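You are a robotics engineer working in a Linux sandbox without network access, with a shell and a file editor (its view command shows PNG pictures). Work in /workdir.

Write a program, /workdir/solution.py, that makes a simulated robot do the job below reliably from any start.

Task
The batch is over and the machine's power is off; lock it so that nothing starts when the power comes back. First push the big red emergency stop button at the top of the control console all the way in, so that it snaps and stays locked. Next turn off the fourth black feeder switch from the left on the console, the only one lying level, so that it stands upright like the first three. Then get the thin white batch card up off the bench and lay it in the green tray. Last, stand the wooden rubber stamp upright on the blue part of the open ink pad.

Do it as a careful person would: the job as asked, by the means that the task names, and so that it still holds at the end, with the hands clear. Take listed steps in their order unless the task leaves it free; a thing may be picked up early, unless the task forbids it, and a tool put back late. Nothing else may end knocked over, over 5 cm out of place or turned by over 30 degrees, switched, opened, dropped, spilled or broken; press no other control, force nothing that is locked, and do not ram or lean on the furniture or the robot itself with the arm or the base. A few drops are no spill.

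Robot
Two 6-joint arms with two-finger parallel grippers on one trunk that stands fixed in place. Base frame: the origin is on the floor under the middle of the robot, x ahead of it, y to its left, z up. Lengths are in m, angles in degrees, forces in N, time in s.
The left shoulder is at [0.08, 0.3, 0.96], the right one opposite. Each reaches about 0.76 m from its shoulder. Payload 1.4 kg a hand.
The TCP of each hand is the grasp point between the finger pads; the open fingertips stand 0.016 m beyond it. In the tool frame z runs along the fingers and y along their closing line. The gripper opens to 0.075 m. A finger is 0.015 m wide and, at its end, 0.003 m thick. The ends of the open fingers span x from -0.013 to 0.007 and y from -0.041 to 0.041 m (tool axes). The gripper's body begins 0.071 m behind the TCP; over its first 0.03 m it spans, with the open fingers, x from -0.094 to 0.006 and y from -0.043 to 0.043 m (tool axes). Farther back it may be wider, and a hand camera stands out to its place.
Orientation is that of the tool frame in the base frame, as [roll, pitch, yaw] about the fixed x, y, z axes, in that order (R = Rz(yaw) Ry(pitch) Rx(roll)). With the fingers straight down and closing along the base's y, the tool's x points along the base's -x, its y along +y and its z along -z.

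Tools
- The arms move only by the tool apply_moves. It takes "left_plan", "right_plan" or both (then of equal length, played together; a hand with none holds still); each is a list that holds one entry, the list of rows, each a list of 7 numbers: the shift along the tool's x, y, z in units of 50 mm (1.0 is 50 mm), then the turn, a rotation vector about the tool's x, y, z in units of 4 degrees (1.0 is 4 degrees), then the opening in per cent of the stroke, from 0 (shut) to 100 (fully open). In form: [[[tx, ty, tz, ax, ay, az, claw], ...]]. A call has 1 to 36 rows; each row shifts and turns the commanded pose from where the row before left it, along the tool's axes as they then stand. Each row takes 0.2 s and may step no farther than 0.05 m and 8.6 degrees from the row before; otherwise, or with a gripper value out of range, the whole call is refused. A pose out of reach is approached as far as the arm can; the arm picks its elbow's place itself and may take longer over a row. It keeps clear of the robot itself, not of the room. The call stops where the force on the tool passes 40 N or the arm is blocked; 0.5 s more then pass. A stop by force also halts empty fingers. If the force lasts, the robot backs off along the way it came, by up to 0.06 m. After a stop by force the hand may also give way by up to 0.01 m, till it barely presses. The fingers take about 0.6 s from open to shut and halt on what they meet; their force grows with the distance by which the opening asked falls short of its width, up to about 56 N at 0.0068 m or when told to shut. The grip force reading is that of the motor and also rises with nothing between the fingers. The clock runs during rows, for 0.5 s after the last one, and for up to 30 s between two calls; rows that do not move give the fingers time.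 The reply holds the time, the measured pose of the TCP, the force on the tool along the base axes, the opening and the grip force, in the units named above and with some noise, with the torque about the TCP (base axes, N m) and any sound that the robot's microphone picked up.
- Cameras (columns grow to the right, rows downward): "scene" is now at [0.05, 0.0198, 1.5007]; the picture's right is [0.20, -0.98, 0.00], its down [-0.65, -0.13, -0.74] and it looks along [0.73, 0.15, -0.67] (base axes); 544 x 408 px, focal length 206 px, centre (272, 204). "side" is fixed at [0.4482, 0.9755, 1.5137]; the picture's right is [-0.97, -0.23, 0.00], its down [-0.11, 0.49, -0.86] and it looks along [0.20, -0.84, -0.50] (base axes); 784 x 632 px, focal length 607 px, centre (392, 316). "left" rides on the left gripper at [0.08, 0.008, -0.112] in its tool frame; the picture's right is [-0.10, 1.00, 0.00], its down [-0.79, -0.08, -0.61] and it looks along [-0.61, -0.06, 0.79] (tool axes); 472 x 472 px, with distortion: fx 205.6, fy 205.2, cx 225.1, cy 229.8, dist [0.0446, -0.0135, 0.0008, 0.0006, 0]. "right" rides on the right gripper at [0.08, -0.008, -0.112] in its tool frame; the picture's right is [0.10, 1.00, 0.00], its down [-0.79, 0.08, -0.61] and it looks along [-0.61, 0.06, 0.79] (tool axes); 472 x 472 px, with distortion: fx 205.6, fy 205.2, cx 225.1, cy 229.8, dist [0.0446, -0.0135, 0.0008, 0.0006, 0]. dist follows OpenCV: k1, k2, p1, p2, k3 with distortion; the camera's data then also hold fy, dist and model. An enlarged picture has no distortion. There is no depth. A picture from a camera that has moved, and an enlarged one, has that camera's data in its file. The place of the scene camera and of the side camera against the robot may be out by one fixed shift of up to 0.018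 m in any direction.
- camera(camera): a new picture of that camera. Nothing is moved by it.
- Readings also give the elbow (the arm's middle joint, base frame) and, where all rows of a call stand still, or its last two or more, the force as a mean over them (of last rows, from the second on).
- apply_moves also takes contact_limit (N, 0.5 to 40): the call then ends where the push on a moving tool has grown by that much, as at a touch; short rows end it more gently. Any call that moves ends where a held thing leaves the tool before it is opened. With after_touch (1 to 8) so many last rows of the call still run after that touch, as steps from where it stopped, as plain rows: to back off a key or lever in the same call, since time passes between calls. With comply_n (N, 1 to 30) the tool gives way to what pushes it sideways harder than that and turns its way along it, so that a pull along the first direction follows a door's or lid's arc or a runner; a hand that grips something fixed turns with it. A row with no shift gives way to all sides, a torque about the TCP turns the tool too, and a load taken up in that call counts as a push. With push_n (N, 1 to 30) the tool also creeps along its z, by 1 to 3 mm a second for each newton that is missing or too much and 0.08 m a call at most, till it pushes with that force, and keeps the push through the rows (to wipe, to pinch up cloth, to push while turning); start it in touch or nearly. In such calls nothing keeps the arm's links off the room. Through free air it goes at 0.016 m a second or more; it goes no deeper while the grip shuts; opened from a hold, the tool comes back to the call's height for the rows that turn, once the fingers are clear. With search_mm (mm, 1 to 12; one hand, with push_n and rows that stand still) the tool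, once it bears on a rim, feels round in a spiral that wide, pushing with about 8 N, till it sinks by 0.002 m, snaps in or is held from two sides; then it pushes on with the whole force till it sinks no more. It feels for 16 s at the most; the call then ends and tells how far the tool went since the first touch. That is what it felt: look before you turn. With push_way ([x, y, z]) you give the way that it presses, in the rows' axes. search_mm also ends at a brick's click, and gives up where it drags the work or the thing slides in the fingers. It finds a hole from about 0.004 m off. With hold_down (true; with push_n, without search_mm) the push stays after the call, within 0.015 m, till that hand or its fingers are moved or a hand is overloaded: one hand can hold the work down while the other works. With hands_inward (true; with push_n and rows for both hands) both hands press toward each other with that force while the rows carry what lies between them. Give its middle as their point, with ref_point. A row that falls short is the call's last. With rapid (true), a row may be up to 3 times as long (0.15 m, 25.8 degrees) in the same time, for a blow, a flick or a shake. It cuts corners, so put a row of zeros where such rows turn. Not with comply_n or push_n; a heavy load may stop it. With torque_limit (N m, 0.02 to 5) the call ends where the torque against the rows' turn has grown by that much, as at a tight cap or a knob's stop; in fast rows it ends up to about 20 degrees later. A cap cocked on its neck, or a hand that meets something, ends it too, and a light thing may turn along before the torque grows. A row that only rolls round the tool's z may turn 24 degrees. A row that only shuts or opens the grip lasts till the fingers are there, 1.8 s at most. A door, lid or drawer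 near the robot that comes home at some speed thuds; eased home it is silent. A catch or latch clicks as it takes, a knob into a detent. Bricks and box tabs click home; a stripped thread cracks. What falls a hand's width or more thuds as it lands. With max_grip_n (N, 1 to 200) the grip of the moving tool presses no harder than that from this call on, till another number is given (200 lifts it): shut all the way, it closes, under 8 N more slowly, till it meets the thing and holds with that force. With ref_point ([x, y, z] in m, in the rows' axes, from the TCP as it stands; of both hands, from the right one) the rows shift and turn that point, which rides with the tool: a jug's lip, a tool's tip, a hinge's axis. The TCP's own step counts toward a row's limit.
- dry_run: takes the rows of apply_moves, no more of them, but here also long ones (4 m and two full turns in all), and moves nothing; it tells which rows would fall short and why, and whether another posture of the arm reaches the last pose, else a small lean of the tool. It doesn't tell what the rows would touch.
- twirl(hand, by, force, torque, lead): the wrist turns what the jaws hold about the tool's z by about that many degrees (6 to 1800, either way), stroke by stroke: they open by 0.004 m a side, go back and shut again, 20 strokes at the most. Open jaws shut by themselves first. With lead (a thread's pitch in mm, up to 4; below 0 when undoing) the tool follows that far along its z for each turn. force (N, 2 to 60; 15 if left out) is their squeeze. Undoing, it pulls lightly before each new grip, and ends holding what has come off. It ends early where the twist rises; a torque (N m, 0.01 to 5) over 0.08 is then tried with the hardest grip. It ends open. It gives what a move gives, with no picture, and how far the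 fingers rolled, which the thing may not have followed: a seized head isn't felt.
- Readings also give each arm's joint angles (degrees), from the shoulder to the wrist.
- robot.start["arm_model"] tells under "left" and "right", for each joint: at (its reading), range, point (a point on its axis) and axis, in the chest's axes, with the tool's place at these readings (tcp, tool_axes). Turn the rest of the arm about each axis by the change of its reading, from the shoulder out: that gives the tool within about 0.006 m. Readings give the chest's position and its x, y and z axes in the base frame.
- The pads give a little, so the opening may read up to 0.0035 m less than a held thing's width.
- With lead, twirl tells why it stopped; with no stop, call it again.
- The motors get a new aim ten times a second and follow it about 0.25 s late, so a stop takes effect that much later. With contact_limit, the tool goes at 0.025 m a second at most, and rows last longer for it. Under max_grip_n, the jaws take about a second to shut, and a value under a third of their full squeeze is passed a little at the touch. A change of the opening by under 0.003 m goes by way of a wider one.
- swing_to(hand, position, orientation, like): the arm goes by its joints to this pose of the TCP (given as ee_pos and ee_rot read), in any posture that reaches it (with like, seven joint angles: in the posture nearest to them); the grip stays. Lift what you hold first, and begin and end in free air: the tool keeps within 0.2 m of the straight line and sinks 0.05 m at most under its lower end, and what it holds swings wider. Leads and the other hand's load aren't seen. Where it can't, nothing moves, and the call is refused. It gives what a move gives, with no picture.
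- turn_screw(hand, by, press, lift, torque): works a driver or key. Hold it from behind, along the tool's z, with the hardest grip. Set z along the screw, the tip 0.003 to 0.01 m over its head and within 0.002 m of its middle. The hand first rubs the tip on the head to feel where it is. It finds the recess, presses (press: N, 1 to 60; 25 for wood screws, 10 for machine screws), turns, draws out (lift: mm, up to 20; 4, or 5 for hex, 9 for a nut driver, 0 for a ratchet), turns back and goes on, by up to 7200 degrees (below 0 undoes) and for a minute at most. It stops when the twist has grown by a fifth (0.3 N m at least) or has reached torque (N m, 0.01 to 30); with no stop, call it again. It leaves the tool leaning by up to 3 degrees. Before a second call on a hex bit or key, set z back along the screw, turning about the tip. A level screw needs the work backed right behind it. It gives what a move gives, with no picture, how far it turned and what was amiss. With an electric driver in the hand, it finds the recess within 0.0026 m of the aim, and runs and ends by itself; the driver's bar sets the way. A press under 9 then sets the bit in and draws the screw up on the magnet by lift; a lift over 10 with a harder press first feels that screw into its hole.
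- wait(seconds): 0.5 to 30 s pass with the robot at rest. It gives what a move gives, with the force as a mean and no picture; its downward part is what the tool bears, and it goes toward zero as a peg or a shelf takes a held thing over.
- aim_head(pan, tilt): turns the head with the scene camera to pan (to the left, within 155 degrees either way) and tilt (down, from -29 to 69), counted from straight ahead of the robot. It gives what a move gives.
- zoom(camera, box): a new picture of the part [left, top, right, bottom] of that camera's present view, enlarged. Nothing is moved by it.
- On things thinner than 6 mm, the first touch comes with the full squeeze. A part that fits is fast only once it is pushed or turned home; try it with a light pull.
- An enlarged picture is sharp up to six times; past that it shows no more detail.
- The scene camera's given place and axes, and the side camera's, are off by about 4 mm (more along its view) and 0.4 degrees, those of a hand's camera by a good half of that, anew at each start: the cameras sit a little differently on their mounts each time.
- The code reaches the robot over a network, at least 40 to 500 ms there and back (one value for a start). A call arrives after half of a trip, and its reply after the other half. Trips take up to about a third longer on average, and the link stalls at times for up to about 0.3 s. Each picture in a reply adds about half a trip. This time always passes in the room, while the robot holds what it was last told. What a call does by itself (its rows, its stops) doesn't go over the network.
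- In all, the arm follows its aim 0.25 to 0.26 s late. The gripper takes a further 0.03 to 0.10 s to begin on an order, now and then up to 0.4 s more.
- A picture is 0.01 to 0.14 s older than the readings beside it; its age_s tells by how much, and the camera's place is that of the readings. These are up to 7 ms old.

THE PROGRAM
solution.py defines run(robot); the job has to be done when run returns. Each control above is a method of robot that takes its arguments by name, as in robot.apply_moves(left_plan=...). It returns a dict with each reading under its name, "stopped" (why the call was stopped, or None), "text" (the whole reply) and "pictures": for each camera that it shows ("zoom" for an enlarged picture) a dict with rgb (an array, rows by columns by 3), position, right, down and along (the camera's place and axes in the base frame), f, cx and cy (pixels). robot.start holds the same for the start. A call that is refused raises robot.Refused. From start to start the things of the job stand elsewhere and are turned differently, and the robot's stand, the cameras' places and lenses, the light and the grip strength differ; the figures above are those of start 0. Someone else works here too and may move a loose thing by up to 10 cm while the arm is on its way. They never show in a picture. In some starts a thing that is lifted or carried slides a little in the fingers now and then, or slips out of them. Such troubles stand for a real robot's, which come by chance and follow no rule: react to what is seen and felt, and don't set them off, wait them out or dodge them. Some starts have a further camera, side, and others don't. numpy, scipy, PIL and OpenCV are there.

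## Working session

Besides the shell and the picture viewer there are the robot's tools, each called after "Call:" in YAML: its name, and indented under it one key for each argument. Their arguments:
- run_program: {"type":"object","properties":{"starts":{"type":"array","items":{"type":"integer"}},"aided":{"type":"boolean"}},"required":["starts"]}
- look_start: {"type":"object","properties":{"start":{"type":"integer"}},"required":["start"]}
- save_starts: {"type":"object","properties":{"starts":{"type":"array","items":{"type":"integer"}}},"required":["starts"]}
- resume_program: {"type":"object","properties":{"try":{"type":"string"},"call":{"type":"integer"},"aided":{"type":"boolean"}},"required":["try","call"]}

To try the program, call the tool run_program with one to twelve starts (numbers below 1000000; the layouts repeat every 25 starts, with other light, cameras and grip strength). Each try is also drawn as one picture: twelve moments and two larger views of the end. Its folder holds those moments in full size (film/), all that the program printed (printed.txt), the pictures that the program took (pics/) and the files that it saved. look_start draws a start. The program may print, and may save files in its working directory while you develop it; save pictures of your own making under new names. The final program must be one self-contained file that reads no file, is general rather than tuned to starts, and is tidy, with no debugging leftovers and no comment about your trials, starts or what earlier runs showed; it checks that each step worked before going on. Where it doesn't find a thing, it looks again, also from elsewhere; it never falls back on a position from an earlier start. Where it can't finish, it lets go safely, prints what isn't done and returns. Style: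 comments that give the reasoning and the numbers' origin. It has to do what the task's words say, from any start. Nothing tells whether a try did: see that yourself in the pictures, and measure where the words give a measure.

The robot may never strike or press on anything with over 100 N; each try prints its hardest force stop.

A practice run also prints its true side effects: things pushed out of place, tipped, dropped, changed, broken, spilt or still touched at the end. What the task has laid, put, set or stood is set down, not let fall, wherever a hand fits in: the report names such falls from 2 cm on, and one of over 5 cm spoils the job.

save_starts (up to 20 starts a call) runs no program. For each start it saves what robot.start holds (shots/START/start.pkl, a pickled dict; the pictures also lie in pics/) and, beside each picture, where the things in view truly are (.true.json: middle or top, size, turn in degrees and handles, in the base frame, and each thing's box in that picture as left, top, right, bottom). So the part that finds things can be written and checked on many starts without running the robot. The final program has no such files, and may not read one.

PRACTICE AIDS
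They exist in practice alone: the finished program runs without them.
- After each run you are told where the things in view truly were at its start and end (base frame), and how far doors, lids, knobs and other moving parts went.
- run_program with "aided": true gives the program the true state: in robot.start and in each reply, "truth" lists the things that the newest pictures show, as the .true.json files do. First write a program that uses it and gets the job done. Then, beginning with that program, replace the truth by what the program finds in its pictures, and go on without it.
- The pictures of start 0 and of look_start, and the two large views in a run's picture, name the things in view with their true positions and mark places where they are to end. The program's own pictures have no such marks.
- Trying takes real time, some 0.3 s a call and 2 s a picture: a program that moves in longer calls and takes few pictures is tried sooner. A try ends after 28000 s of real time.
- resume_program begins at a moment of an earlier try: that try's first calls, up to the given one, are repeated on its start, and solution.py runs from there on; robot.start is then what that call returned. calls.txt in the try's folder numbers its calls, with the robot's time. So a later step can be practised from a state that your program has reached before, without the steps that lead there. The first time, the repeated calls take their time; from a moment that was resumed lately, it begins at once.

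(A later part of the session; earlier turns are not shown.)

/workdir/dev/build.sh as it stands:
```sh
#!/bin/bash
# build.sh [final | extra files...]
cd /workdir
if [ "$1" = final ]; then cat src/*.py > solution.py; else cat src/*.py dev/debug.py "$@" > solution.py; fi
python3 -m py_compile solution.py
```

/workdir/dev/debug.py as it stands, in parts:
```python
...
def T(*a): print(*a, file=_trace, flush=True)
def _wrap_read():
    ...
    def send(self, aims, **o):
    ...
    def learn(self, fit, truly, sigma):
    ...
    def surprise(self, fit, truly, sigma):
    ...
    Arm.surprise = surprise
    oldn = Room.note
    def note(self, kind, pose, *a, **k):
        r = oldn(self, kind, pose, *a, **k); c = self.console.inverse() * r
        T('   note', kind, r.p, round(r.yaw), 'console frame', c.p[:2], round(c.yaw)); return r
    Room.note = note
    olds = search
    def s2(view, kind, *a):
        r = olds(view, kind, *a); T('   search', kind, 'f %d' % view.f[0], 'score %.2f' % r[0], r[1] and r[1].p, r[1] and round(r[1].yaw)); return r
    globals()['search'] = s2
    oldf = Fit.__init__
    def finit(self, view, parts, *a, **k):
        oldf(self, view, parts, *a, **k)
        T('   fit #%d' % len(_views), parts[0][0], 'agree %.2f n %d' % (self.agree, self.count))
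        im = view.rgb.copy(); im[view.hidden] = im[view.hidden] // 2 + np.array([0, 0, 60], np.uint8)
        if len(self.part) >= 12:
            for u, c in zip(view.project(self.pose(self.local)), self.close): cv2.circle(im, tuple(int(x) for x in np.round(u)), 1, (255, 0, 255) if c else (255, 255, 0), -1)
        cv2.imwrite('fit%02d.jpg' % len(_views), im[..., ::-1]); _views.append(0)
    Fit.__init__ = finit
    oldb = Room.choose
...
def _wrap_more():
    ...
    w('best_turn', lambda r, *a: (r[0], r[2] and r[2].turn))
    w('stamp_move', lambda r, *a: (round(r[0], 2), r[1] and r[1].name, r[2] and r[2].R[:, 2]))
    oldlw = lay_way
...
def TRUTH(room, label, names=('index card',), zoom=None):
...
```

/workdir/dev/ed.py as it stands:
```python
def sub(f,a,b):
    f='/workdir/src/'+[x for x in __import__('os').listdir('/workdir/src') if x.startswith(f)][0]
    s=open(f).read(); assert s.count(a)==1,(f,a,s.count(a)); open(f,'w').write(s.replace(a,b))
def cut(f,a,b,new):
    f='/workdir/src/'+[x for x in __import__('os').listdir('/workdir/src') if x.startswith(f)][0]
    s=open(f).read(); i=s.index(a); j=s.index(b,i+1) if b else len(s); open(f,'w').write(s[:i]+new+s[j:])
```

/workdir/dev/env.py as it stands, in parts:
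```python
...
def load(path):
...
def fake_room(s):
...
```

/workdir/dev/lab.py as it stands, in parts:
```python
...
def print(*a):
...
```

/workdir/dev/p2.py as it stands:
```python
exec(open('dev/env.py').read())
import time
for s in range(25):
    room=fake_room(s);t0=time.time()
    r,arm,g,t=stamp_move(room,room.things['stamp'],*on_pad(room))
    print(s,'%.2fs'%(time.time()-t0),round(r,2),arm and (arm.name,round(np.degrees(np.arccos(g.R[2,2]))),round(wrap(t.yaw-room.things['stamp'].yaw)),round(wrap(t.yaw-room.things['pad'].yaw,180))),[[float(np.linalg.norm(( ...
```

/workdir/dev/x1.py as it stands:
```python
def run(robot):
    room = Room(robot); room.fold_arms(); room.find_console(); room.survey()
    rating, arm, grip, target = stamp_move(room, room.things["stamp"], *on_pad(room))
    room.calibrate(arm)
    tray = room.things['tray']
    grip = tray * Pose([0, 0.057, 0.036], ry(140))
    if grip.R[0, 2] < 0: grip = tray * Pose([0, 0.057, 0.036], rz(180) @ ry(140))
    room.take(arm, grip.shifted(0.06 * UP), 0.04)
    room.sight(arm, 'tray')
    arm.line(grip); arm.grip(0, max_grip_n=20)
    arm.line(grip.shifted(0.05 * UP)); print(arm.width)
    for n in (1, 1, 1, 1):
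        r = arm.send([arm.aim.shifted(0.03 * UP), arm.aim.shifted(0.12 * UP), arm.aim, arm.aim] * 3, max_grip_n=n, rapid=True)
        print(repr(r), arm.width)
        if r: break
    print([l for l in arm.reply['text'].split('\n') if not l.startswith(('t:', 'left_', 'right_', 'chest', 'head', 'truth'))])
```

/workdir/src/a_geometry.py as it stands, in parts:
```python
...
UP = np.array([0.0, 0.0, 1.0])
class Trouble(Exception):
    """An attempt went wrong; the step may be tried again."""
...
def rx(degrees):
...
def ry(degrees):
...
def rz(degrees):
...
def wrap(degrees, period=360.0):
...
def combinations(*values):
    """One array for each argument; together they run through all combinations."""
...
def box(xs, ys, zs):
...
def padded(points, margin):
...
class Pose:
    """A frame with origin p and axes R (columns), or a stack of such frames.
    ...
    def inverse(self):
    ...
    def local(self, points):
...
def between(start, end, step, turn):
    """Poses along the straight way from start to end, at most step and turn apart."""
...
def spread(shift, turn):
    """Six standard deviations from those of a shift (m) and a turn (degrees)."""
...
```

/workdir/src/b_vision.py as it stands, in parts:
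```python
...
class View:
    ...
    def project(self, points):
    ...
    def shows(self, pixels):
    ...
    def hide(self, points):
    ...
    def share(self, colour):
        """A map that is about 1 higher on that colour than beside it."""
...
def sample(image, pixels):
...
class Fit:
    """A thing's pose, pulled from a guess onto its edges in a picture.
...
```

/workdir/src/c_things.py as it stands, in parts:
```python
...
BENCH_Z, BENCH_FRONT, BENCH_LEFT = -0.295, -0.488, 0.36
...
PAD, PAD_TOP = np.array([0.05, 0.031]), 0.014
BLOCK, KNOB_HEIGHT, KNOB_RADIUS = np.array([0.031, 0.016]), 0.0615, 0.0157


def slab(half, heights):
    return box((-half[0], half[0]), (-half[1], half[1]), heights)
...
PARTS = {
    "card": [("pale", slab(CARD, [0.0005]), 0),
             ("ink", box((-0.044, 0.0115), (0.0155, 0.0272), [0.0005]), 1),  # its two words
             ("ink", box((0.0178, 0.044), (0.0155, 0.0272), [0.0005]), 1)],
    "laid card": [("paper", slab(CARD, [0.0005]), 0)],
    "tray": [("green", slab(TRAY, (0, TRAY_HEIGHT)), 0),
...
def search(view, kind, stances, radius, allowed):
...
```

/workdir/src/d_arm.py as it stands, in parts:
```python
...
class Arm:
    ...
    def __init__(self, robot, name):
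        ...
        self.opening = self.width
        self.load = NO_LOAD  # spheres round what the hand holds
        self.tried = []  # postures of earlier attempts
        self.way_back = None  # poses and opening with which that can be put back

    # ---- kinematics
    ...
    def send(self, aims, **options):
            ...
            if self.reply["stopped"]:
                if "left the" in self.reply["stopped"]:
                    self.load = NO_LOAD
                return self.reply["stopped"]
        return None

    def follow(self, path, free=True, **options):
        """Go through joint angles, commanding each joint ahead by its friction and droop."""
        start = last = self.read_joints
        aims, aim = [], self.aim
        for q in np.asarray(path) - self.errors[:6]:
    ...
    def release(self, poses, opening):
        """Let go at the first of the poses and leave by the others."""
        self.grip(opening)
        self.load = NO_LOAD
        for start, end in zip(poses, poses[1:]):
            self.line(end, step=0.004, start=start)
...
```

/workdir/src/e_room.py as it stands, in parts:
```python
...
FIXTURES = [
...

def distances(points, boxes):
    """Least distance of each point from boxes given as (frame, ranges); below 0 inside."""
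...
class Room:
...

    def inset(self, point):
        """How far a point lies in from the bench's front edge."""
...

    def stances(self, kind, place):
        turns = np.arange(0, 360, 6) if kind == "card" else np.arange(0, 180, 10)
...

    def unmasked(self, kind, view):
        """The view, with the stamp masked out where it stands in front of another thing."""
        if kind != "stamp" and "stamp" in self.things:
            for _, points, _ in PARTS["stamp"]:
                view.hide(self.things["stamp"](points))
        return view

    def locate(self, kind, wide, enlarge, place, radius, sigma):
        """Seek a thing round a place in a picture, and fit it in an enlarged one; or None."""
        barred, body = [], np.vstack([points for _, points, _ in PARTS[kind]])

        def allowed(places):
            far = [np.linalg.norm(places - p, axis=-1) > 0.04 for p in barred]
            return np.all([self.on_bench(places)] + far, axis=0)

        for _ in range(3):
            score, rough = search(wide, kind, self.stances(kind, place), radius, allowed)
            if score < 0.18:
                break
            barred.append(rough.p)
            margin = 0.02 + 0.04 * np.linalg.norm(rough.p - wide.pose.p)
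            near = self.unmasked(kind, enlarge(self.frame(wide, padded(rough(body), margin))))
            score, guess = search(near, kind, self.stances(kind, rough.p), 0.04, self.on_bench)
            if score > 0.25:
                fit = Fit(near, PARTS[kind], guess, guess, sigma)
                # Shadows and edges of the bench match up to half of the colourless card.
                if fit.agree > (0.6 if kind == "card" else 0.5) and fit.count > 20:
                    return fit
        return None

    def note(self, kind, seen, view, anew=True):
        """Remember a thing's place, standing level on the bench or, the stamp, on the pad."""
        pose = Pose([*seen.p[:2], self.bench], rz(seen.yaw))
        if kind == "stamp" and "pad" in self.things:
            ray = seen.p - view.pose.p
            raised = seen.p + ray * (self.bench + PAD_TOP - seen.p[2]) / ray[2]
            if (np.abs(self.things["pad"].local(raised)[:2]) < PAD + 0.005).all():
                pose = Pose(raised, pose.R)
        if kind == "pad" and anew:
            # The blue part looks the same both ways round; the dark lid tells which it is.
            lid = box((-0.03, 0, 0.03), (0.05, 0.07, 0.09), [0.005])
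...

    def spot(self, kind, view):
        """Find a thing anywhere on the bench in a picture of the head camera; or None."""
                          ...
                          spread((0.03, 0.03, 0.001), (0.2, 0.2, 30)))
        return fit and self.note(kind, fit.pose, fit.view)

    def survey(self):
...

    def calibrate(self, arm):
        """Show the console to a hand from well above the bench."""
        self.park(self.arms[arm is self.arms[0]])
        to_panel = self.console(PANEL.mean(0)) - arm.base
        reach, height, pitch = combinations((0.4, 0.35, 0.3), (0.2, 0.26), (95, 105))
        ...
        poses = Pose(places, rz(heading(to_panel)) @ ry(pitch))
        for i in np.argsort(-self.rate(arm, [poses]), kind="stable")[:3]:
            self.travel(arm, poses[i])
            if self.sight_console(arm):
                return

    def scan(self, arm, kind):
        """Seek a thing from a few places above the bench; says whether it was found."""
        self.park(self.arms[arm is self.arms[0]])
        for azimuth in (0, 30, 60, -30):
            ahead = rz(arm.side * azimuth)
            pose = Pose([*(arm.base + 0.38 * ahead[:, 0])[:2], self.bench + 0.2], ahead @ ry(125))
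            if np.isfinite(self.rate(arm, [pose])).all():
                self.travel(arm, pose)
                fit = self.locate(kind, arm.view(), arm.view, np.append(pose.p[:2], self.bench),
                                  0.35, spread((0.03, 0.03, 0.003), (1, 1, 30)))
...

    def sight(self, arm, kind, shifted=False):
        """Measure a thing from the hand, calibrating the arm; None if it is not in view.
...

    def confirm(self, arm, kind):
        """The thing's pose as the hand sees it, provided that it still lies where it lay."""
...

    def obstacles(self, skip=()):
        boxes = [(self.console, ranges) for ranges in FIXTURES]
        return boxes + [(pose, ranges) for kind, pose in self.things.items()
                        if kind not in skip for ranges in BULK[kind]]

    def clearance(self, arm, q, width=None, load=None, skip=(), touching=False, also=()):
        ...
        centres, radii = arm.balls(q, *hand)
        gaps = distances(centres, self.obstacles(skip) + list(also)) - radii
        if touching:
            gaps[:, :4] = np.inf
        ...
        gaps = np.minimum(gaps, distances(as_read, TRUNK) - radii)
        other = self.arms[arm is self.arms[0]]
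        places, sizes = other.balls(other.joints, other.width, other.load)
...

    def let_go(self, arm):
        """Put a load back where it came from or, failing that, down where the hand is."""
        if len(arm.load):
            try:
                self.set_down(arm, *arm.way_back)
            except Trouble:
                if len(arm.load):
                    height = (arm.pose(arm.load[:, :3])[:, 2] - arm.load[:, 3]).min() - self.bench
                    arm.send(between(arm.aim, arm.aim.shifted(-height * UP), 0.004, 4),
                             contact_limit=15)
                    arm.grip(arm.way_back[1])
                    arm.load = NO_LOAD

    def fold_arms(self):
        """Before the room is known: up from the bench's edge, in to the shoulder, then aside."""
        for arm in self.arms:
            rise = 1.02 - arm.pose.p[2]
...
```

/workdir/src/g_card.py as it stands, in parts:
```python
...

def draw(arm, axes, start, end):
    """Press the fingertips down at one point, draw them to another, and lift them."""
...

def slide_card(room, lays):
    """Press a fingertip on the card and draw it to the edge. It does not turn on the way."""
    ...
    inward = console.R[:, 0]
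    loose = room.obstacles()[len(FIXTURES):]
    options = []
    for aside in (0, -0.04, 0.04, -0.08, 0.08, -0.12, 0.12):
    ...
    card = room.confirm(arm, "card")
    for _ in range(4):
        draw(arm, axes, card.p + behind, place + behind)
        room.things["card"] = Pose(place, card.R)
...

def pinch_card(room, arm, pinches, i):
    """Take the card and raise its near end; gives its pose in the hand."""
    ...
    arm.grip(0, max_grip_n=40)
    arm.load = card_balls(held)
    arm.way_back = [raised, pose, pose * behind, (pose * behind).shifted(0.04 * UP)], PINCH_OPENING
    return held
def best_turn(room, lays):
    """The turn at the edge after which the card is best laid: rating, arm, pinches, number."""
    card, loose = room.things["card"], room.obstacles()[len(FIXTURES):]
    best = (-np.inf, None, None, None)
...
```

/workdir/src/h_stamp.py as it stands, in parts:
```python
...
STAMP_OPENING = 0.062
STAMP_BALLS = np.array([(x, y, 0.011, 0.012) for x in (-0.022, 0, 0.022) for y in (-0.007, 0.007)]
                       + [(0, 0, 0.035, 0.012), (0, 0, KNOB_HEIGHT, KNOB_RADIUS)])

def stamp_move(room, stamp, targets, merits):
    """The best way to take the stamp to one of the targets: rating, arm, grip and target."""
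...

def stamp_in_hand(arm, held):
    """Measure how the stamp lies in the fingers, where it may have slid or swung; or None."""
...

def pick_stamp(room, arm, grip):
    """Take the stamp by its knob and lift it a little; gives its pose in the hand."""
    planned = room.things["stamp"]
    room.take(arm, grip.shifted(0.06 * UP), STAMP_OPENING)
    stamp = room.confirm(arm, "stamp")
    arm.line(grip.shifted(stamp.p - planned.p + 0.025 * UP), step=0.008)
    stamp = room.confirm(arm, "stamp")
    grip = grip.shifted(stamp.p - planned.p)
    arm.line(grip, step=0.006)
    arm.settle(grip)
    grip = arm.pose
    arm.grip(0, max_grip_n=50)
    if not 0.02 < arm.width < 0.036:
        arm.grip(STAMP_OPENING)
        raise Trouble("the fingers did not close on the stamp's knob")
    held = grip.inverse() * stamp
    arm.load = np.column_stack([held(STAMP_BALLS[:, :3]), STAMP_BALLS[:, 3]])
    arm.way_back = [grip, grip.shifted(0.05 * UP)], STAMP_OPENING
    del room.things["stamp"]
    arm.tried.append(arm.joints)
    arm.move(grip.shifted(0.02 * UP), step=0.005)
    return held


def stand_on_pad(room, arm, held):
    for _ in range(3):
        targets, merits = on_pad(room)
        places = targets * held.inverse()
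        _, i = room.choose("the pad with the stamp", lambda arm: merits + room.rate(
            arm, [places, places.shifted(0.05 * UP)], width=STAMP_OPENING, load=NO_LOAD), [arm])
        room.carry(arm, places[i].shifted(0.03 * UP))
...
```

```bash
cd /workdir && cat > /tmp/e8.py <<'E'
exec(open('/workdir/dev/ed.py').read())
# ---- things
sub('c','''0.0615, 0.0157
''','''0.0615, 0.0157
STANDING = Pose()
TOPPLED = Pose(BLOCK[1] * UP, rx(90))  # the stamp on its knob and its block's long side
''')
# ---- arm
sub('d','''        self.load = NO_LOAD  # spheres round what the hand holds
        self.tried = []  # postures of earlier attempts
        self.way_back = None  # poses and opening with which that can be put back
''','''        self.holds, self.load = None, NO_LOAD  # the thing in the hand and spheres round it
        self.way_back = None  # poses and opening with which that can be put back
        self.tried = []  # postures of earlier attempts
''')
sub('d','''                if "left the" in self.reply["stopped"]:
                    self.load = NO_LOAD
''','''                if self.holds and "left the tool" in self.reply["stopped"]:
                    lost, self.holds, self.load = self.holds, None, NO_LOAD
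                    raise Trouble(f"the {lost} slipped out of the {self.name} hand")
''')
sub('d','''        start = last = self.read_joints
''','''        if np.isnan(path).any():
            raise Trouble(f"the {self.name} arm cannot reach along that way")
        start = last = self.read_joints
''')
sub('d','''        self.grip(opening)
        self.load = NO_LOAD
''','''        self.holds, self.load, self.way_back = None, NO_LOAD, None
        self.grip(opening)
''')
# ---- room
cut('e','    def stances(self','    def spot(self','''    def unmasked(self, kind, view):
        """The view, with the stamp masked out where it stands in front of another thing."""
        if kind != "stamp" and "stamp" in self.lying_about():
            for _, points, _ in PARTS["stamp"]:
                view.hide(self.things["stamp"](points))
        return view

    def locate_at_rest(self, rest, kind, wide, enlarge, place, radius, sigma):
        """Seek a thing round a place in a picture, and fit it in an enlarged one; or None."""
        barred, body = [], np.vstack([points for _, points, _ in PARTS[kind]])
        two_way = kind != "card" and rest is STANDING  # these look the same turned half round
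        turns = np.arange(0, 180, 10) if two_way else np.arange(0, 360, 6)

        def stances(place):
            return [Pose(place, rz(turn)) * rest for turn in turns]

        def allowed(places):
            far = [np.linalg.norm(places - p, axis=-1) > 0.04 for p in barred]
            return np.all([self.on_bench(places)] + far, axis=0)

        for _ in range(3):
            score, rough = search(wide, kind, stances(place), radius, allowed)
            if score < 0.18:
                break
            barred.append(rough.p)
            margin = 0.02 + 0.04 * np.linalg.norm(rough.p - wide.pose.p)
            near = self.unmasked(kind, enlarge(self.frame(wide, padded(rough(body), margin))))
            score, guess = search(near, kind, stances(rough.p - rest.p), 0.04, self.on_bench)
            if score > 0.25:
                fit = Fit(near, PARTS[kind], guess, guess, sigma)
                # Shadows and edges of the bench match up to half of the colourless card.
                if fit.agree > (0.6 if kind == "card" else 0.5) and fit.count > 20:
                    return fit
        return None

    def locate(self, kind, *where):
        """The same, but a stamp that does not quite match may have toppled."""
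        fit = self.locate_at_rest(STANDING, kind, *where)
        if kind == "stamp" and (fit is None or fit.agree < 0.9):
            toppled = self.locate_at_rest(TOPPLED, kind, *where)
            if toppled and (fit is None or toppled.agree > fit.agree + 0.05):
                return toppled
        return fit

    def at_rest(self, kind, seen, view):
        """The nearest pose in which a thing rests on the bench or, the stamp, on the pad."""
        pose = Pose([*seen.p[:2], self.bench], rz(seen.yaw))
        if not is_upright(seen):
            return pose * TOPPLED
        if kind == "stamp" and "pad" in self.things:
            ray = seen.p - view.pose.p
            raised = seen.p + ray * (self.bench + PAD_TOP - seen.p[2]) / ray[2]
            if (np.abs(self.things["pad"].local(raised)[:2]) < PAD + 0.005).all():
                return Pose(raised, pose.R)
        return pose

    def note(self, kind, fit):
        """Remember the place of a thing that has been found anew."""
        pose, view = self.at_rest(kind, fit.pose, fit.view), fit.view
        if kind == "pad":
            # The blue part looks the same both ways round; the dark lid tells which it is.
            lid = box((-0.03, 0, 0.03), (0.05, 0.07, 0.09), [0.005])
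            sides = [view.project(pose(lid * [1, side, 1])) for side in (1, -1)]
            dark = [np.where(view.shows(pixels), sample(view.share("dark"), pixels[None])[0], 0.3)
                    for pixels in sides]
            if dark[1].mean() > dark[0].mean():
                pose = pose * Pose(R=rz(180))
        self.things[kind] = pose
        return pose

''')
sub('e','return fit and self.note(kind, fit.pose, fit.view)','return fit and self.note(kind, fit)')
sub('e','''                    self.note(kind, fit.pose, fit.view)
''','''                    self.note(kind, fit)
''')
cut('e','    def sight(self, arm, kind','    def confirm(self','''    def glimpse(self, arm, kind):
        """A thing's fit in the hand's picture, near where it was last seen; or None."""
        before = self.things[kind]
        place = before.p if is_upright(before) else before.p - TOPPLED.p
        return self.locate(kind, arm.view(), arm.view, place, 0.13,
                           spread((0.03, 0.03, 0.012), (3, 3, 30)))

    def sight(self, arm, kind, shifted=False):
        """Measure a thing from the hand, calibrating the arm; None if it is not in view.

        Gives its pose, and whether it has left the place where it was last seen.
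        """
        truly, fit = self.things[kind], self.glimpse(arm, kind)
        if fit is None:
            return None, True
        if is_upright(fit.pose) and abs(wrap(fit.pose.yaw - truly.yaw)) > 90:
            fit.pose = fit.pose * Pose(R=rz(180))
        # The bench gives its height and level. If it has not been moved, the head camera's
        # measure also gives its place; that camera hardly sees how the small stamp is turned.
        sigma = spread((0.003, 0.003, 0.001), (0.3, 0.3, 6 if kind == "stamp" else 2))
        shifted |= is_upright(fit.pose) != is_upright(truly)
        shifted |= arm.surprise(fit, truly, sigma) > 3.5
        if shifted:
            truly = self.at_rest(kind, fit.pose, fit.view)
            sigma = spread((0.3, 0.3, 0.001), (0.3, 0.3, 60))
        self.things[kind] = self.at_rest(kind, arm.learn(fit, truly, sigma), fit.view)
        return self.things[kind], shifted

''')
sub('e','''    def obstacles(self, skip=()):
        boxes = [(self.console, ranges) for ranges in FIXTURES]
        return boxes + [(pose, ranges) for kind, pose in self.things.items()
                        if kind not in skip for ranges in BULK[kind]]
''','''    def lying_about(self):
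        return [kind for kind in self.things if all(arm.holds != kind for arm in self.arms)]

    def loose_boxes(self, skip=()):
        return [(self.things[kind], ranges) for kind in self.lying_about()
                if kind not in skip for ranges in BULK[kind]]
''')
sub('e','''        gaps = distances(centres, self.obstacles(skip) + list(also)) - radii
''','''        fixtures = [(self.console, ranges) for ranges in FIXTURES]
        gaps = distances(centres, fixtures + self.loose_boxes(skip) + list(also)) - radii
''')
sub('e','''def distances(points, boxes):''','''def is_upright(pose):
    return pose.R[2, 2] > 0.5


def distances(points, boxes):''')
cut('e','    def let_go(self','    def fold_arms','''    def let_go(self, arm):
        """Put a load back where it came from or, failing that, down where the hand is."""
        if arm.holds:
            try:
                self.set_down(arm, *arm.way_back)
            except (Trouble, self.robot.Refused) as trouble:
                print("Cannot put it back:", trouble)
        if arm.holds:
            height = (arm.pose(arm.load[:, :3])[:, 2] - arm.load[:, 3]).min() - self.bench
            arm.send(between(arm.aim, arm.aim.shifted(-height * UP), 0.004, 4), contact_limit=15)
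        if arm.way_back:
            # Where the thing has got to is not known, so leave well above it.
            arm.release([], arm.way_back[1])
            arm.send(between(arm.aim, arm.aim.shifted(0.1 * UP), 0.01, 4))

''')
# ---- card
sub('g','    loose = room.obstacles()[len(FIXTURES):]\n','    loose = room.loose_boxes()\n')
sub('g','card, loose = room.things["card"], room.obstacles()[len(FIXTURES):]','card, loose = room.things["card"], room.loose_boxes()')
sub('g','    arm.load = card_balls(held)\n','    arm.holds, arm.load = "card", card_balls(held)\n')
cut('g','def draw(arm','def slide_card','''def draw(arm, axes, start, end, go_on=lambda: True):
    """Press the fingertips down at one point, draw them to another, and lift them."""
    # The arm is a spring: aiming 12 mm too low presses with about 7 N, and the hand then
    # trails by some 18 mm. Drawn faster than 15 mm a second, it slips on the card.
    aim, goal = (fingertips_at(point - 0.012 * UP, axes) for point in (start, end))
    way = (end - start) / np.linalg.norm(end - start)
    arm.line(aim.shifted(0.027 * UP))
    arm.line(aim, step=0.005, free=False)
    for _ in range(3 if go_on() else 0):
        rest = (goal.p - arm.pose.p) * [1, 1, 0]
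        if rest @ way < 0.002 or (aim.p + rest - goal.p) @ way > 0.04:
            break
        arm.line(aim.shifted(rest), step=0.003, start=aim, free=False)
        aim = aim.shifted(rest)
    arm.line(arm.pose.shifted(0.03 * UP), step=0.008, start=aim)


''')
cut('g','''    for _ in range(4):
        draw(arm, axes, card.p + behind''','def pinch_card','''
    def unmoved():
        """Had it been shifted under the finger, the same draw could take it off the bench."""
        fit = room.glimpse(arm, "card")
        return fit is None or np.linalg.norm((fit.pose.p - card.p)[:2]) < 0.012

    for _ in range(4):
        draw(arm, axes, card.p + behind, place + behind, unmoved)
        room.things["card"] = Pose(arm.pose(FINGERTIP) - behind, card.R)
        room.things["card"] = room.at_rest("card", room.things["card"], None)
        card, _ = room.sight(arm, "card", shifted=True)
        if card is None or room.inset(card.p) < CARD_INSET + 0.003:
            return
        if room.inset(card.p) > CARD_INSET + 0.03:
            raise Trouble("the card has not followed the fingertip")
        place = card.p + (CARD_INSET - room.inset(card.p)) * inward


''')
sub('g','''        room.things["card"] = Pose(arm.pose(FINGERTIP) - behind, card.R)
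        room.things["card"] = room.at_rest("card", room.things["card"], None)
''','''        room.things["card"] = Pose([*(arm.pose(FINGERTIP) - behind)[:2], room.bench], card.R)
''')
# ---- stamp
cut('h','def stamp_move','def stamp_in_hand','''def stamp_move(room, targets, merits):
    """The best way to take the stamp to one of the targets: rating, arm, grip and target."""
    stamp = room.things["stamp"]
    yaw, pitch, roll = combinations(range(0, 360, 10), (180, 170, 160, 150, 140, 130, 122, 115, 108),
                                    [0] if is_upright(stamp) else range(-90, 91, 15))
    # Over a toppled stamp the fingertips must stop short of the bench.
    depth = Pose([0.003, 0, 0.002 if is_upright(stamp) else -0.006])
    grips = Pose(stamp([0, 0, KNOB_HEIGHT]), rz(yaw) @ ry(pitch) @ rz(roll)) * depth
    across = np.abs(grips.R[..., 1] @ stamp.R[:, 2]) < 0.2  # both fingers on the knob's waistline
    best = (-np.inf, None, None, None)
    for arm in room.arms:
        usable = np.flatnonzero(across & (arm.leeway(arm.solve(grips)) > 3))
        usable = usable[np.isfinite(room.rate(arm, [grips[usable]], **STAMP_FINGERS))]
        i, j = combinations(usable, range(len(merits)))
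        picks, places = grips[i], targets[j] * stamp.inverse() * grips[i]
        # The steeper the hand, the farther its camera and wrist keep from the bench.
        merit = merits[j] - np.maximum(picks.R[:, 2, 2], places.R[:, 2, 2]) - 1
        leeway = np.minimum(arm.leeway(arm.solve(picks)), arm.leeway(arm.solve(places)))
        k = np.argsort(-merit - np.minimum(leeway / 15, 1))
        k = k[leeway[k] > 3][:300]
        if len(k):
            stations = [pose[k].shifted(up * UP) for pose in (picks, places) for up in (0, 0.06)]
            ratings = merit[k] + room.rate(arm, stations, **STAMP_FINGERS)
            if ratings.max() > best[0]:
                k = k[ratings.argmax()]
                best = (ratings.max(), arm, picks[k], targets[j[k]])
    return best


def on_pad(room):
    """The stamp's poses on the blue part, with their merits; 16 degrees still leave 7 mm."""
    flip, turn = combinations((0, 180), (0, 8, -8, 16, -16))
    return room.things["pad"] * Pose(PAD_TOP * UP, rz(flip + turn)), -np.abs(turn) / 20


def on_the_way(room):
    """Free poses for the stamp on the bench, with merits for being near and along the pad."""
    x, y, turn = combinations((-0.4, -0.33, -0.26), np.arange(-0.5, 0.31, 0.07), range(0, 360, 20))
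    poses, pad = room.console * Pose(np.column_stack([x, y, 0 * x + BENCH_Z]), rz(turn)), room.things["pad"]
    poses = poses[distances(poses.p, room.loose_boxes(["stamp"])) > 0.05]
    return poses, (-4 * np.linalg.norm(poses.p - pad.p, axis=1)
                   - np.abs(wrap(poses.yaw - pad.yaw, 180)) / 120)


''')
sub('h','''STAMP_BALLS = ''','''STAMP_FINGERS = dict(width=STAMP_OPENING, load=NO_LOAD, skip=["stamp"])
STAMP_BALLS = ''')
cut('h','def pick_stamp','def stand_on_pad','''def pick_stamp(room, arm, grip):
    """Take the stamp by its knob and lift it a little; gives its pose in the hand.

    Gives None if the hand's camera shows it elsewhere than planned.
    """
    knob = room.things["stamp"]([0, 0, KNOB_HEIGHT])
    room.take(arm, grip.shifted(0.06 * UP), STAMP_OPENING)
    for height in (0.025, 0):
        stamp, shifted = room.sight(arm, "stamp")
        if stamp is None:
            raise Trouble(f"the {arm.name} hand does not find the stamp")
        if shifted:
            return None
        goal = grip.shifted(stamp([0, 0, KNOB_HEIGHT]) - knob + height * UP)
        arm.line(goal, step=0.006)
    arm.settle(goal)
    grip = arm.pose
    arm.grip(0, max_grip_n=50)
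    if not 0.02 < arm.width < 0.036:  # the knob is 31 mm across
        arm.release([grip, grip.shifted(0.05 * UP)], STAMP_OPENING)
        raise Trouble("the fingers did not close on the stamp's knob")
    held = grip.inverse() * stamp
    arm.holds, arm.load = "stamp", np.column_stack([held(STAMP_BALLS[:, :3]), STAMP_BALLS[:, 3]])
    arm.way_back = [grip, grip.shifted(0.05 * UP)], STAMP_OPENING
    arm.tried.append(arm.joints)
    arm.move(grip.shifted(0.02 * UP), step=0.005)
    return held


''')
cut('h','def stand_on_pad',None,'''def bring_over_pad(room, arm, held):
    """Carry the stamp over the pad and measure that from there; gives the stamp's target."""
    for _ in range(3):
        targets, merits = on_pad(room)
        places = targets * held.inverse()
        _, i = room.choose("the pad with the stamp", lambda arm: merits + room.rate(
            arm, [places, places.shifted(0.05 * UP)], **STAMP_FINGERS), [arm])
        room.carry(arm, places[i].shifted(0.03 * UP))
        if room.find_again(arm, "pad"):
            return on_pad(room)[0][i]
    raise Trouble("the pad does not stay in its place")


def stand_stamp(room, arm, held, target):
    # Aimed 3 mm too low, it is sure to stand before the fingers open.
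    place = (target * (stamp_in_hand(arm, held) or held).inverse()).shifted(-0.003 * UP)
    room.set_down(arm, [place, place.shifted(0.05 * UP)], STAMP_OPENING)
    room.things["stamp"] = target


def stamp_is_on_pad(room):
    room.survey()
    room.require("pad", "stamp")
    stamp = room.things["pad"].inverse() * room.things["stamp"]
    foot = stamp(slab(BLOCK, [0]))
    return is_upright(stamp) and (np.abs(foot[:, :2]) < PAD - 0.002).all()


def move_stamp(room):
    """Stand the stamp on the pad or, if no one grip does that, at a better place for it."""
    for _ in range(3):
        rating, arm, grip, target = stamp_move(room, *on_pad(room))
        direct = rating > -np.inf
        if not direct:
            rating, arm, grip, target = stamp_move(room, *on_the_way(room))
        if rating == -np.inf:
            raise Trouble("no hand can take the stamp")
        held = pick_stamp(room, arm, grip)
        if held:
            return stand_stamp(room, arm, held, bring_over_pad(room, arm, held) if direct else target)
    raise Trouble("the stamp does not stay in its place")


''')
cut('z','def run(robot)',None,'''def run(robot):
    room, undone = Room(robot), [name for name, *_ in STEPS]
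    try:
        room.fold_arms()
        room.find_console()
        room.survey()
        for arm in room.arms:
            room.calibrate(arm)
        # The second round makes sure that no later step has undone an earlier one.
        for _ in range(2):
            undone = [name for name, *_ in STEPS]
            for name, *step in STEPS:
                if not work_at(room, *step):
                    raise Trouble("no attempt has worked")
                undone.remove(name)
    except (Trouble, robot.Refused) as trouble:
        print("Cannot go on:", trouble)
    print("Not done: " + "; ".join(undone) if undone else "All four steps are done.")
''')
E
python3 /tmp/e8.py && python3 - <<'E'
s=open('/workdir/dev/debug.py').read()
i=s.index("    oldn = Room.note");j=s.index("    olds = search")
s=s[:i]+'''    oldn = Room.note
    def note(self, kind, *a, **k):
        r = oldn(self, kind, *a, **k); c = self.console.inverse() * r
        T('   note', kind, r.p, round(r.yaw), 'console frame', c.p[:2], round(c.yaw), '' if is_upright(r) else 'TOPPLED'); return r
    Room.note = note
    oldsi = Room.sight
    def sight(self, arm, kind, *a, **k):
        r = oldsi(self, arm, kind, *a, **k)
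        T('   sight', kind, r[0] and (r[0].p, round(r[0].yaw), '' if is_upright(r[0]) else 'TOPPLED'), r[1]); return r
    Room.sight = sight
    oldgl = Room.glimpse
    def glimpse(self, arm, kind):
        import sys
        r = oldgl(self, arm, kind)
        if sys._getframe(1).f_code.co_name == 'unmoved': T('   == touch', r and ((r.pose.p - self.things[kind].p) * 1000).round(1))
        return r
    Room.glimpse = glimpse
'''+s[j:]
s=s.replace("r[2] and r[2].R[:, 2]))","r[2] and r[2].R[:, 2], len(a[2])))")
open('/workdir/dev/debug.py','w').write(s)
E
sed -i "s/stamp_move(room,room.things\['stamp'\],/stamp_move(room,/" dev/p2.py; dev/build.sh /dev/null; python3 dev/p2.py | cut -c1-45 | paste - - -
```

```text
0 0.07s 1.64 ('left', 130, -58, 0) [[0.45, 0.	1 0.09s 1.77 ('left', 140, 65, 0) [[0.42, 0.6	2 0.11s 1.87 ('right', 150, -36, 0) [[0.61, 0
3 0.05s 1.62 ('left', 130, -3, 0) [[0.62, 0.6	4 0.06s 1.64 ('left', 130, 10, 0) [[0.59, 0.8	5 0.07s 1.77 ('right', 140, 1, 0) [[0.78, 0.4
6 0.05s 1.64 ('right', 130, 17, 0) [[0.78, 0.	7 0.06s 1.77 ('left', 140, 75, 0) [[0.56, 0.8	8 0.02s 1.53 ('right', 122, 93, 0) [[0.88, 0.
9 0.01s 0.79 ('left', 115, -73, 0) [[0.65, 0.	10 0.03s 1.53 ('left', 122, -65, 0) [[0.63, 0	11 0.07s 1.77 ('left', 140, -25, 0) [[0.48, 0
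12 0.03s 1.53 ('left', 122, 109, 0) [[0.6, 0.	13 0.05s 1.64 ('left', 130, -86, 0) [[0.57, 0	14 0.04s 1.64 ('right', 130, 94, 0) [[0.69, 0
15 0.02s 1.27 ('left', 122, 70, 0) [[0.65, 0.	16 0.04s 1.54 ('left', 130, 48, 0) [[0.62, 0.	17 0.02s 1.53 ('right', 122, 26, 0) [[0.83, 0
18 0.04s 1.64 ('left', 130, 44, 0) [[0.6, 0.7	19 0.04s 1.64 ('left', 130, 14, 0) [[0.59, 0.	20 0.10s 1.94 ('left', 160, -46, 0) [[0.46, 0
21 0.04s 1.64 ('left', 130, 84, 0) [[0.61, 0.	22 0.02s 0.83 ('left', 115, 41, 0) [[0.69, 0.	23 0.02s 1.53 ('left', 122, 118, 0) [[0.55, 0
24 0.04s 1.64 ('left', 130, 101, 0) [[0.58, 0		
```

```bash
cd /workdir && cat > /tmp/e9.py <<'E'
exec(open('/workdir/dev/ed.py').read())
cut('z','def run(robot)',None,'''def run(robot):
    room, done = Room(robot), {name: False for name, *_ in STEPS}
    try:
        room.fold_arms()
        room.find_console()
        room.survey()
        for arm in room.arms:
            room.calibrate(arm)
        # The second round makes sure that no later step has undone an earlier one.
        for name, *step in STEPS * 2:
            done[name] = work_at(room, *step)
            if not done[name]:
                break
    except (Trouble, robot.Refused) as trouble:
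        print("Cannot go on:", trouble)
    undone = [name for name in done if not done[name]]
    print("Not done: " + "; ".join(undone) if undone else "All four steps are done.")
''')
sub('e','''        for i in np.argsort(-self.rate(arm, [poses]), kind="stable")[:3]:
            self.travel(arm, poses[i])
            if self.sight_console(arm):
                return
''','''        for i in np.argsort(-self.rate(arm, [poses]), kind="stable")[:3]:
            if self.look_from(arm, poses[i]) and self.sight_console(arm):
                return
''')
sub('e','''            if np.isfinite(self.rate(arm, [pose])).all():
                self.travel(arm, pose)
''','''            if self.look_from(arm, pose):
''')
sub('e','''    def calibrate(self, arm):
        """Show the console to a hand from well above the bench."""
        self.park(self.arms[arm is self.arms[0]])
''','''    def look_from(self, arm, pose):
        """Take a hand to a viewpoint, if that is free; says whether it got there."""
        try:
            self.choose("that viewpoint", lambda arm: self.rate(arm, [pose]), [arm])
            self.take(arm, pose, arm.opening)
        except Trouble:
            return False
        return True

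    def calibrate(self, arm):
        """Show the console to a hand from well above the bench."""
        self.park(self.other(arm))
''')
sub('e','''        """Seek a thing from a few places above the bench; says whether it was found."""
        self.park(self.arms[arm is self.arms[0]])
''','''        """Seek a thing from a few places above the bench; says whether it was found."""
        self.park(self.other(arm))
''')
sub('e','''        self.park(self.arms[arm is self.arms[0]])
        arm.opening''','''        self.park(self.other(arm))
        arm.opening''')
sub('e','other = self.arms[arm is self.arms[0]]','other = self.other(arm)')
sub('e','''    def inset(self, point):''','''    def other(self, arm):
        return self.arms[arm is self.arms[0]]

    def inset(self, point):''')
E
python3 /tmp/e9.py; cat > dev/x2.py <<'E'
def run(robot):
    """Topple the stamp on purpose, then let the stamp step deal with it."""
    room = Room(robot); room.fold_arms(); room.find_console(); room.survey()
    for arm in room.arms: room.calibrate(arm)
    rng = np.random.default_rng(int(robot.start['pictures']['scene']['rgb'].sum()))
    stamp = room.things['stamp']
    rating, arm, grip, target = stamp_move(room, *on_pad(room))
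    held = pick_stamp(room, arm, grip)
    # carry it part of the way, tilt it and let it fall from a little height
    for _ in range(300):
        p = stamp.p + rng.random() * 0.5 * (target.p - stamp.p); p[2] = room.bench + 0.03
        way = Pose(p, rz(stamp.yaw + rng.uniform(-60, 60)) @ rx(rng.choice([-45, 45]))) * held.inverse()
        if np.isfinite(room.rate(arm, [way])).all(): break
    room.carry(arm, way); arm.holds, arm.load = None, NO_LOAD; arm.grip(0.07); room.let_go(arm)
    room.clear_view(); TRUTH(room, '== dropped', ['rubber stamp'])
    print(work_at(room, *STEPS[3][1:]))
E
dev/build.sh dev/x2.py
```

```text
(no output)
```

Call:
run_program:
  starts: [1,2,5,11]
  aided: true

```text
start 1: the program ran to its end; ended at 115 s after 72 calls; force stops 0; side effects: none; picture: runs/025_start1/film.png
truly, at the start (base frame, m): emergency stop middle [0.738, 0.22, 1.175], slid to 0.0 (shut 0.0, open 0.008); end cap feeder switch middle [0.757, 0.317, 1.015], turned to 90.0 degrees (shut 0.0, open 90.0); index card middle [0.349, 0.188, 0.88], turned 121.0 degrees; passed tray middle [0.545, 0.098, 0.9], turned -5.0 degrees; rubber stamp middle [0.476, 0.25, 0.919], turned 121.0 degrees; ink pad top [0.569, 0.435, 0.894], turned -174.0 degrees; kitchen scale tare button middle [0.564, -0.515, 0.899], slid to -0.0 (shut 0.0, open 0.002); ink pad middle [0.573, 0.399, 0.888], turned -174.0 degrees; kitchen scale middle [0.65, -0.46, 0.889], turned -90.0 degrees
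truly, at the end (base frame, m): emergency stop middle [0.738, 0.22, 1.175], slid to 0.0 (shut 0.0, open 0.008); end cap feeder switch middle [0.757, 0.317, 1.015], turned to 90.0 degrees (shut 0.0, open 90.0); index card middle [0.349, 0.188, 0.88], turned 121.0 degrees; passed tray middle [0.545, 0.098, 0.9], turned -5.0 degrees; rubber stamp middle [0.564, 0.436, 0.933], turned -173.0 degrees; ink pad top [0.569, 0.435, 0.894], turned -174.0 degrees
truly, parts that move: emergency stop slides from 0 (shut) to 8 (open) mm: 0 at the start, 0 to 0 on the way, 0 at the end; end cap feeder switch turns from 0 (shut) to 90 (open) degrees: 90 at the start, 90 to 90 on the way, 90 at the end; kitchen scale tare button slides from 0 (shut) to 2 (open) mm: -0 at the start, -0 to -0 on the way, -0 at the end; index button slides from 0 (shut) to 4 (open) mm: -0 at the start, -0 to -0 on the way, -0 at the end; valve body feeder switch turns from 0 (shut) to 90 (open) degrees: 0 at the start, 0 to 0 on the way, 0 at the end; stop button slides from 0 (shut) to 4 (open) mm: -0 at the start, -0 to -0 on the way, -0 at the end; slides button slides from 0 (shut) to 4 (open) mm: -0 at the start, -0 to -0 on the way, -0 at the end; main housing feeder switch turns from 0 (shut) to 90 (open) degrees: 0 at the start, 0 to 0 on the way, 0 at the end
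True

start 2: the program ran to its end; ended at 151 s after 104 calls; force stops 0; side effects: stamp tipped; picture: runs/025_start2/film.png
truly, at the start (base frame, m): emergency stop middle [0.788, -0.23, 1.175], slid to 0.0 (shut 0.0, open 0.008); end cap feeder switch middle [0.807, -0.133, 1.015], turned to 90.0 degrees (shut 0.0, open 90.0); index card middle [0.471, -0.237, 0.88], turned -180.0 degrees; passed tray middle [0.454, -0.412, 0.9], turned -22.0 degrees; rubber stamp middle [0.461, -0.164, 0.919], turned -122.0 degrees; ink pad top [0.415, 0.065, 0.894], turned -158.0 degrees; ink pad middle [0.429, 0.031, 0.888], turned -158.0 degrees; tools drawer middle [0.581, -0.23, 0.766], slid to 0.0 (shut 0.0, open 0.4); keys drawer middle [0.581, -0.23, 0.651], slid to 0.0 (shut 0.0, open 0.4)
truly, at the end (base frame, m): emergency stop middle [0.788, -0.23, 1.175], slid to 0.0 (shut 0.0, open 0.008); end cap feeder switch middle [0.807, -0.133, 1.015], turned to 90.0 degrees (shut 0.0, open 90.0); index card middle [0.471, -0.237, 0.88], turned -180.0 degrees; passed tray middle [0.454, -0.412, 0.9], turned -22.0 degrees; rubber stamp middle [0.484, -0.087, 0.896], turned -103.0 degrees; ink pad top [0.415, 0.065, 0.894], turned -158.0 degrees
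truly, parts that move: emergency stop slides from 0 (shut) to 8 (open) mm: 0 at the start, 0 to 0 on the way, 0 at the end; end cap feeder switch turns from 0 (shut) to 90 (open) degrees: 90 at the start, 90 to 90 on the way, 90 at the end; tools drawer slides from 0 (shut) to 400 (open) mm: 0 at the start, 0 to 0 on the way, 0 at the end; keys drawer slides from 0 (shut) to 400 (open) mm: 0 at the start, 0 to 0 on the way, 0 at the end; reset button slides from 0 (shut) to 4 (open) mm: -0 at the start, -0 to -0 on the way, -0 at the end; spare housing feeder switch turns from 0 (shut) to 90 (open) degrees: 0 at the start, 0 to 0 on the way, 0 at the end; start button slides from 0 (shut) to 4 (open) mm: -0 at the start, -0 to -0 on the way, -0 at the end; main housing feeder switch turns from 0 (shut) to 90 (open) degrees: 0 at the start, 0 to 0 on the way, 0 at the end
Looking again: no hand can take the stamp
Looking again: no hand can take the stamp
Looking again: no hand can take the stamp
Looking again: no hand can take the stamp
Looking again: no hand can take the stamp
Looking again: no hand can take the stamp
Looking again: no hand can take the stamp
Looking again: no hand can take the stamp
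False

start 5: the program ran to its end; ended at 133 s after 90 calls; force stops 0; side effects: none; picture: runs/025_start5/film.png
truly, at the start (base frame, m): emergency stop middle [0.788, -0.23, 1.175], slid to 0.0 (shut 0.0, open 0.008); end cap feeder switch middle [0.807, -0.133, 1.015], turned to 90.0 degrees (shut 0.0, open 90.0); index card middle [0.519, -0.242, 0.88], turned 180.0 degrees; passed tray middle [0.522, -0.481, 0.9], turned -144.0 degrees; rubber stamp middle [0.525, -0.322, 0.919], turned -168.0 degrees; ink pad top [0.474, 0.039, 0.894], turned -167.0 degrees; ink pad middle [0.482, 0.004, 0.888], turned -167.0 degrees; tools drawer middle [0.581, -0.23, 0.766], slid to 0.0 (shut 0.0, open 0.4); keys drawer middle [0.581, -0.23, 0.651], slid to 0.0 (shut 0.0, open 0.4)
truly, at the end (base frame, m): emergency stop middle [0.788, -0.23, 1.175], slid to 0.0 (shut 0.0, open 0.008); end cap feeder switch middle [0.807, -0.133, 1.015], turned to 90.0 degrees (shut 0.0, open 90.0); index card middle [0.519, -0.242, 0.88], turned 180.0 degrees; passed tray middle [0.522, -0.481, 0.9], turned -144.0 degrees; rubber stamp middle [0.472, 0.036, 0.933], turned -168.0 degrees; ink pad top [0.474, 0.039, 0.894], turned -167.0 degrees
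truly, parts that move: emergency stop slides from 0 (shut) to 8 (open) mm: 0 at the start, 0 to 0 on the way, 0 at the end; end cap feeder switch turns from 0 (shut) to 90 (open) degrees: 90 at the start, 90 to 90 on the way, 90 at the end; tools drawer slides from 0 (shut) to 400 (open) mm: 0 at the start, 0 to 0 on the way, 0 at the end; keys drawer slides from 0 (shut) to 400 (open) mm: 0 at the start, 0 to 0 on the way, 0 at the end; spare housing feeder switch turns from 0 (shut) to 90 (open) degrees: 0 at the start, 0 to 0 on the way, 0 at the end; reset button slides from 0 (shut) to 4 (open) mm: -0 at the start, -0 to -0 on the way, -0 at the end; main housing feeder switch turns from 0 (shut) to 90 (open) degrees: 0 at the start, 0 to 0 on the way, 0 at the end; start button slides from 0 (shut) to 4 (open) mm: -0 at the start, -0 to -0 on the way, -0 at the end
True

start 11: the program ran to its end; ended at 171 s after 105 calls; force stops 0; side effects: none; picture: runs/025_start11/film.png
truly, at the start (base frame, m): emergency stop middle [0.788, 0.22, 1.175], slid to 0.0 (shut 0.0, open 0.008); end cap feeder switch middle [0.807, 0.317, 1.015], turned to 90.0 degrees (shut 0.0, open 90.0); index card middle [0.395, 0.199, 0.88], turned -106.0 degrees; passed tray middle [0.571, -0.067, 0.9], turned -176.0 degrees; rubber stamp middle [0.501, 0.105, 0.919], turned -23.0 degrees; ink pad top [0.581, 0.404, 0.894], turned -48.0 degrees; ink pad middle [0.608, 0.428, 0.888], turned -48.0 degrees; tools drawer middle [0.581, 0.22, 0.766], slid to 0.0 (shut 0.0, open 0.4); keys drawer middle [0.581, 0.22, 0.651], slid to 0.0 (shut 0.0, open 0.4); kitchen scale tare button middle [0.614, -0.515, 0.899], slid to -0.0 (shut 0.0, open 0.002); kitchen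 scale middle [0.7, -0.46, 0.889], turned -90.0 degrees
truly, at the end (base frame, m): emergency stop middle [0.788, 0.22, 1.175], slid to 0.0 (shut 0.0, open 0.008); end cap feeder switch middle [0.807, 0.317, 1.015], turned to 90.0 degrees (shut 0.0, open 90.0); index card middle [0.395, 0.199, 0.88], turned -106.0 degrees; passed tray middle [0.571, -0.067, 0.9], turned -176.0 degrees; rubber stamp middle [0.572, 0.405, 0.933], turned 133.0 degrees; ink pad top [0.581, 0.404, 0.894], turned -48.0 degrees
truly, parts that move: emergency stop slides from 0 (shut) to 8 (open) mm: 0 at the start, 0 to 0 on the way, 0 at the end; end cap feeder switch turns from 0 (shut) to 90 (open) degrees: 90 at the start, 90 to 90 on the way, 90 at the end; tools drawer slides from 0 (shut) to 400 (open) mm: 0 at the start, 0 to 0 on the way, 0 at the end; keys drawer slides from 0 (shut) to 400 (open) mm: 0 at the start, 0 to 0 on the way, 0 at the end; kitchen scale tare button slides from 0 (shut) to 2 (open) mm: -0 at the start, -0 to -0 on the way, -0 at the end; index button slides from 0 (shut) to 4 (open) mm: -0 at the start, -0 to -0 on the way, -0 at the end; stop button slides from 0 (shut) to 4 (open) mm: -0 at the start, -0 to -0 on the way, -0 at the end; valve body feeder switch turns from 0 (shut) to 90 (open) degrees: 0 at the start, 0 to 0 on the way, 0 at the end
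True
```

```bash
cd /workdir && for s in 1 2 5 11; do grep -h -e dropped -e stamp_move -e 'sight stamp' -e '!!' runs/025_start$s/trace.txt | sed 's/np.float64//; s/array//; s/  */ /g; s/.size.*078], //' | uniq | tail -n +4 | head -9 | cut -c1-150; echo; done; cat > dev/p3.py <<'E'
exec(open('dev/env.py').read())
import time
for s in [int(a) for a in sys.argv[1:]]:
    room=fake_room(s);t0=time.time();st=room.things['stamp'];out=''
    for yaw in range(0,360,20):
        room.things['stamp']=Pose(st.p,rz(yaw))*TOPPLED
        r=stamp_move(room,*on_pad(room))[0]
        if r>-np.inf: out+='D';continue
        r,arm,g,t=stamp_move(room,*on_the_way(room))
        out+='-' if r==-np.inf else 'i' if is_upright(t) else 't'
    print(s,out,'%.1fs'%((time.time()-t0)/18))
E
python3 dev/p3.py 0 1 2 3 5 8 9 11 20
```

```text
 TRUTH == dropped {'name': 'rubber stamp', 'centre': [0.486, 0.264, 0.919], 'yaw': 150.0, 'tilt': 0, 'foot_top_z': [0.88, 0.958]}
 == stamp_move ((1.86), 'left', ([ 0.4698, -0.171 , -0.866 ]), 10)
 sight stamp (([0.4834, 0.2661, 0.8843]), 150, '') False
 sight stamp (([0.4838, 0.2668, 0.8843]), 151, '') False

 TRUTH == dropped {'name': 'rubber stamp', 'centre': [0.484, -0.087, 0.896], 'yaw': -103.0, 'tilt': 89, 'foot_top_z': [0.879, 0.912]}
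 == stamp_move (-inf, None, None, 10)
 == stamp_move (-inf, None, None, 378)
!! Trouble no hand can take the stamp
 == stamp_move (-inf, None, None, 10)
 == stamp_move (-inf, None, None, 378)
!! Trouble no hand can take the stamp
 == stamp_move (-inf, None, None, 10)
 == stamp_move (-inf, None, None, 378)

 TRUTH == dropped {'name': 'rubber stamp', 'centre': [0.495, -0.3, 0.896], 'yaw': -121.0, 'tilt': 89, 'foot_top_z': [0.879, 0.912]}
 == stamp_move ((0.67), 'right', ([ 0.5567, -0.3214, -0.766 ]), 10)
 sight stamp (([ 0.509 , -0.3841, 0.8919]), -123, 'TOPPLED') True
 == stamp_move ((0.69), 'right', ([ 0.5567, -0.3214, -0.766 ]), 10)
 sight stamp (([ 0.5092, -0.3842, 0.8919]), -123, 'TOPPLED') False
 sight stamp (([ 0.5093, -0.3834, 0.8919]), -124, 'TOPPLED') False

 TRUTH == dropped {'name': 'rubber stamp', 'centre': [0.504, 0.173, 0.896], 'yaw': -47.0, 'tilt': 89, 'foot_top_z': [0.879, 0.912]}
 == stamp_move (-inf, None, None, 10)
 == stamp_move ((0.21), 'left', ([ 0.5868, 0.4924, -0.6428]), 468)
 sight stamp (([0.5323, 0.19 , 0.8928]), -47, 'TOPPLED') False
 sight stamp (([0.5322, 0.1907, 0.8928]), -47, 'TOPPLED') False
 == stamp_move ((1.77), 'left', ([ 0.604 , 0.2198, -0.766 ]), 10)
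 sight stamp (([0.4857, 0.34 , 0.8768]), 164, '') False
 sight stamp (([0.4856, 0.339 , 0.8768]), 165, '') False

0 ---------iiiiiiiii 0.1s
1 ---------DDDDDDD-- 0.1s
2 D--------iiDDDDDDD 0.1s
3 ----------DDDDDDi- 0.0s
5 ----------DDDDDD-- 0.1s
8 -----------iDDi--- 0.0s
9 ------------iiii-- 0.0s
11 ---------iiiiiiiii 0.1s
20 i--------DDDDDDDDi 0.1s
```

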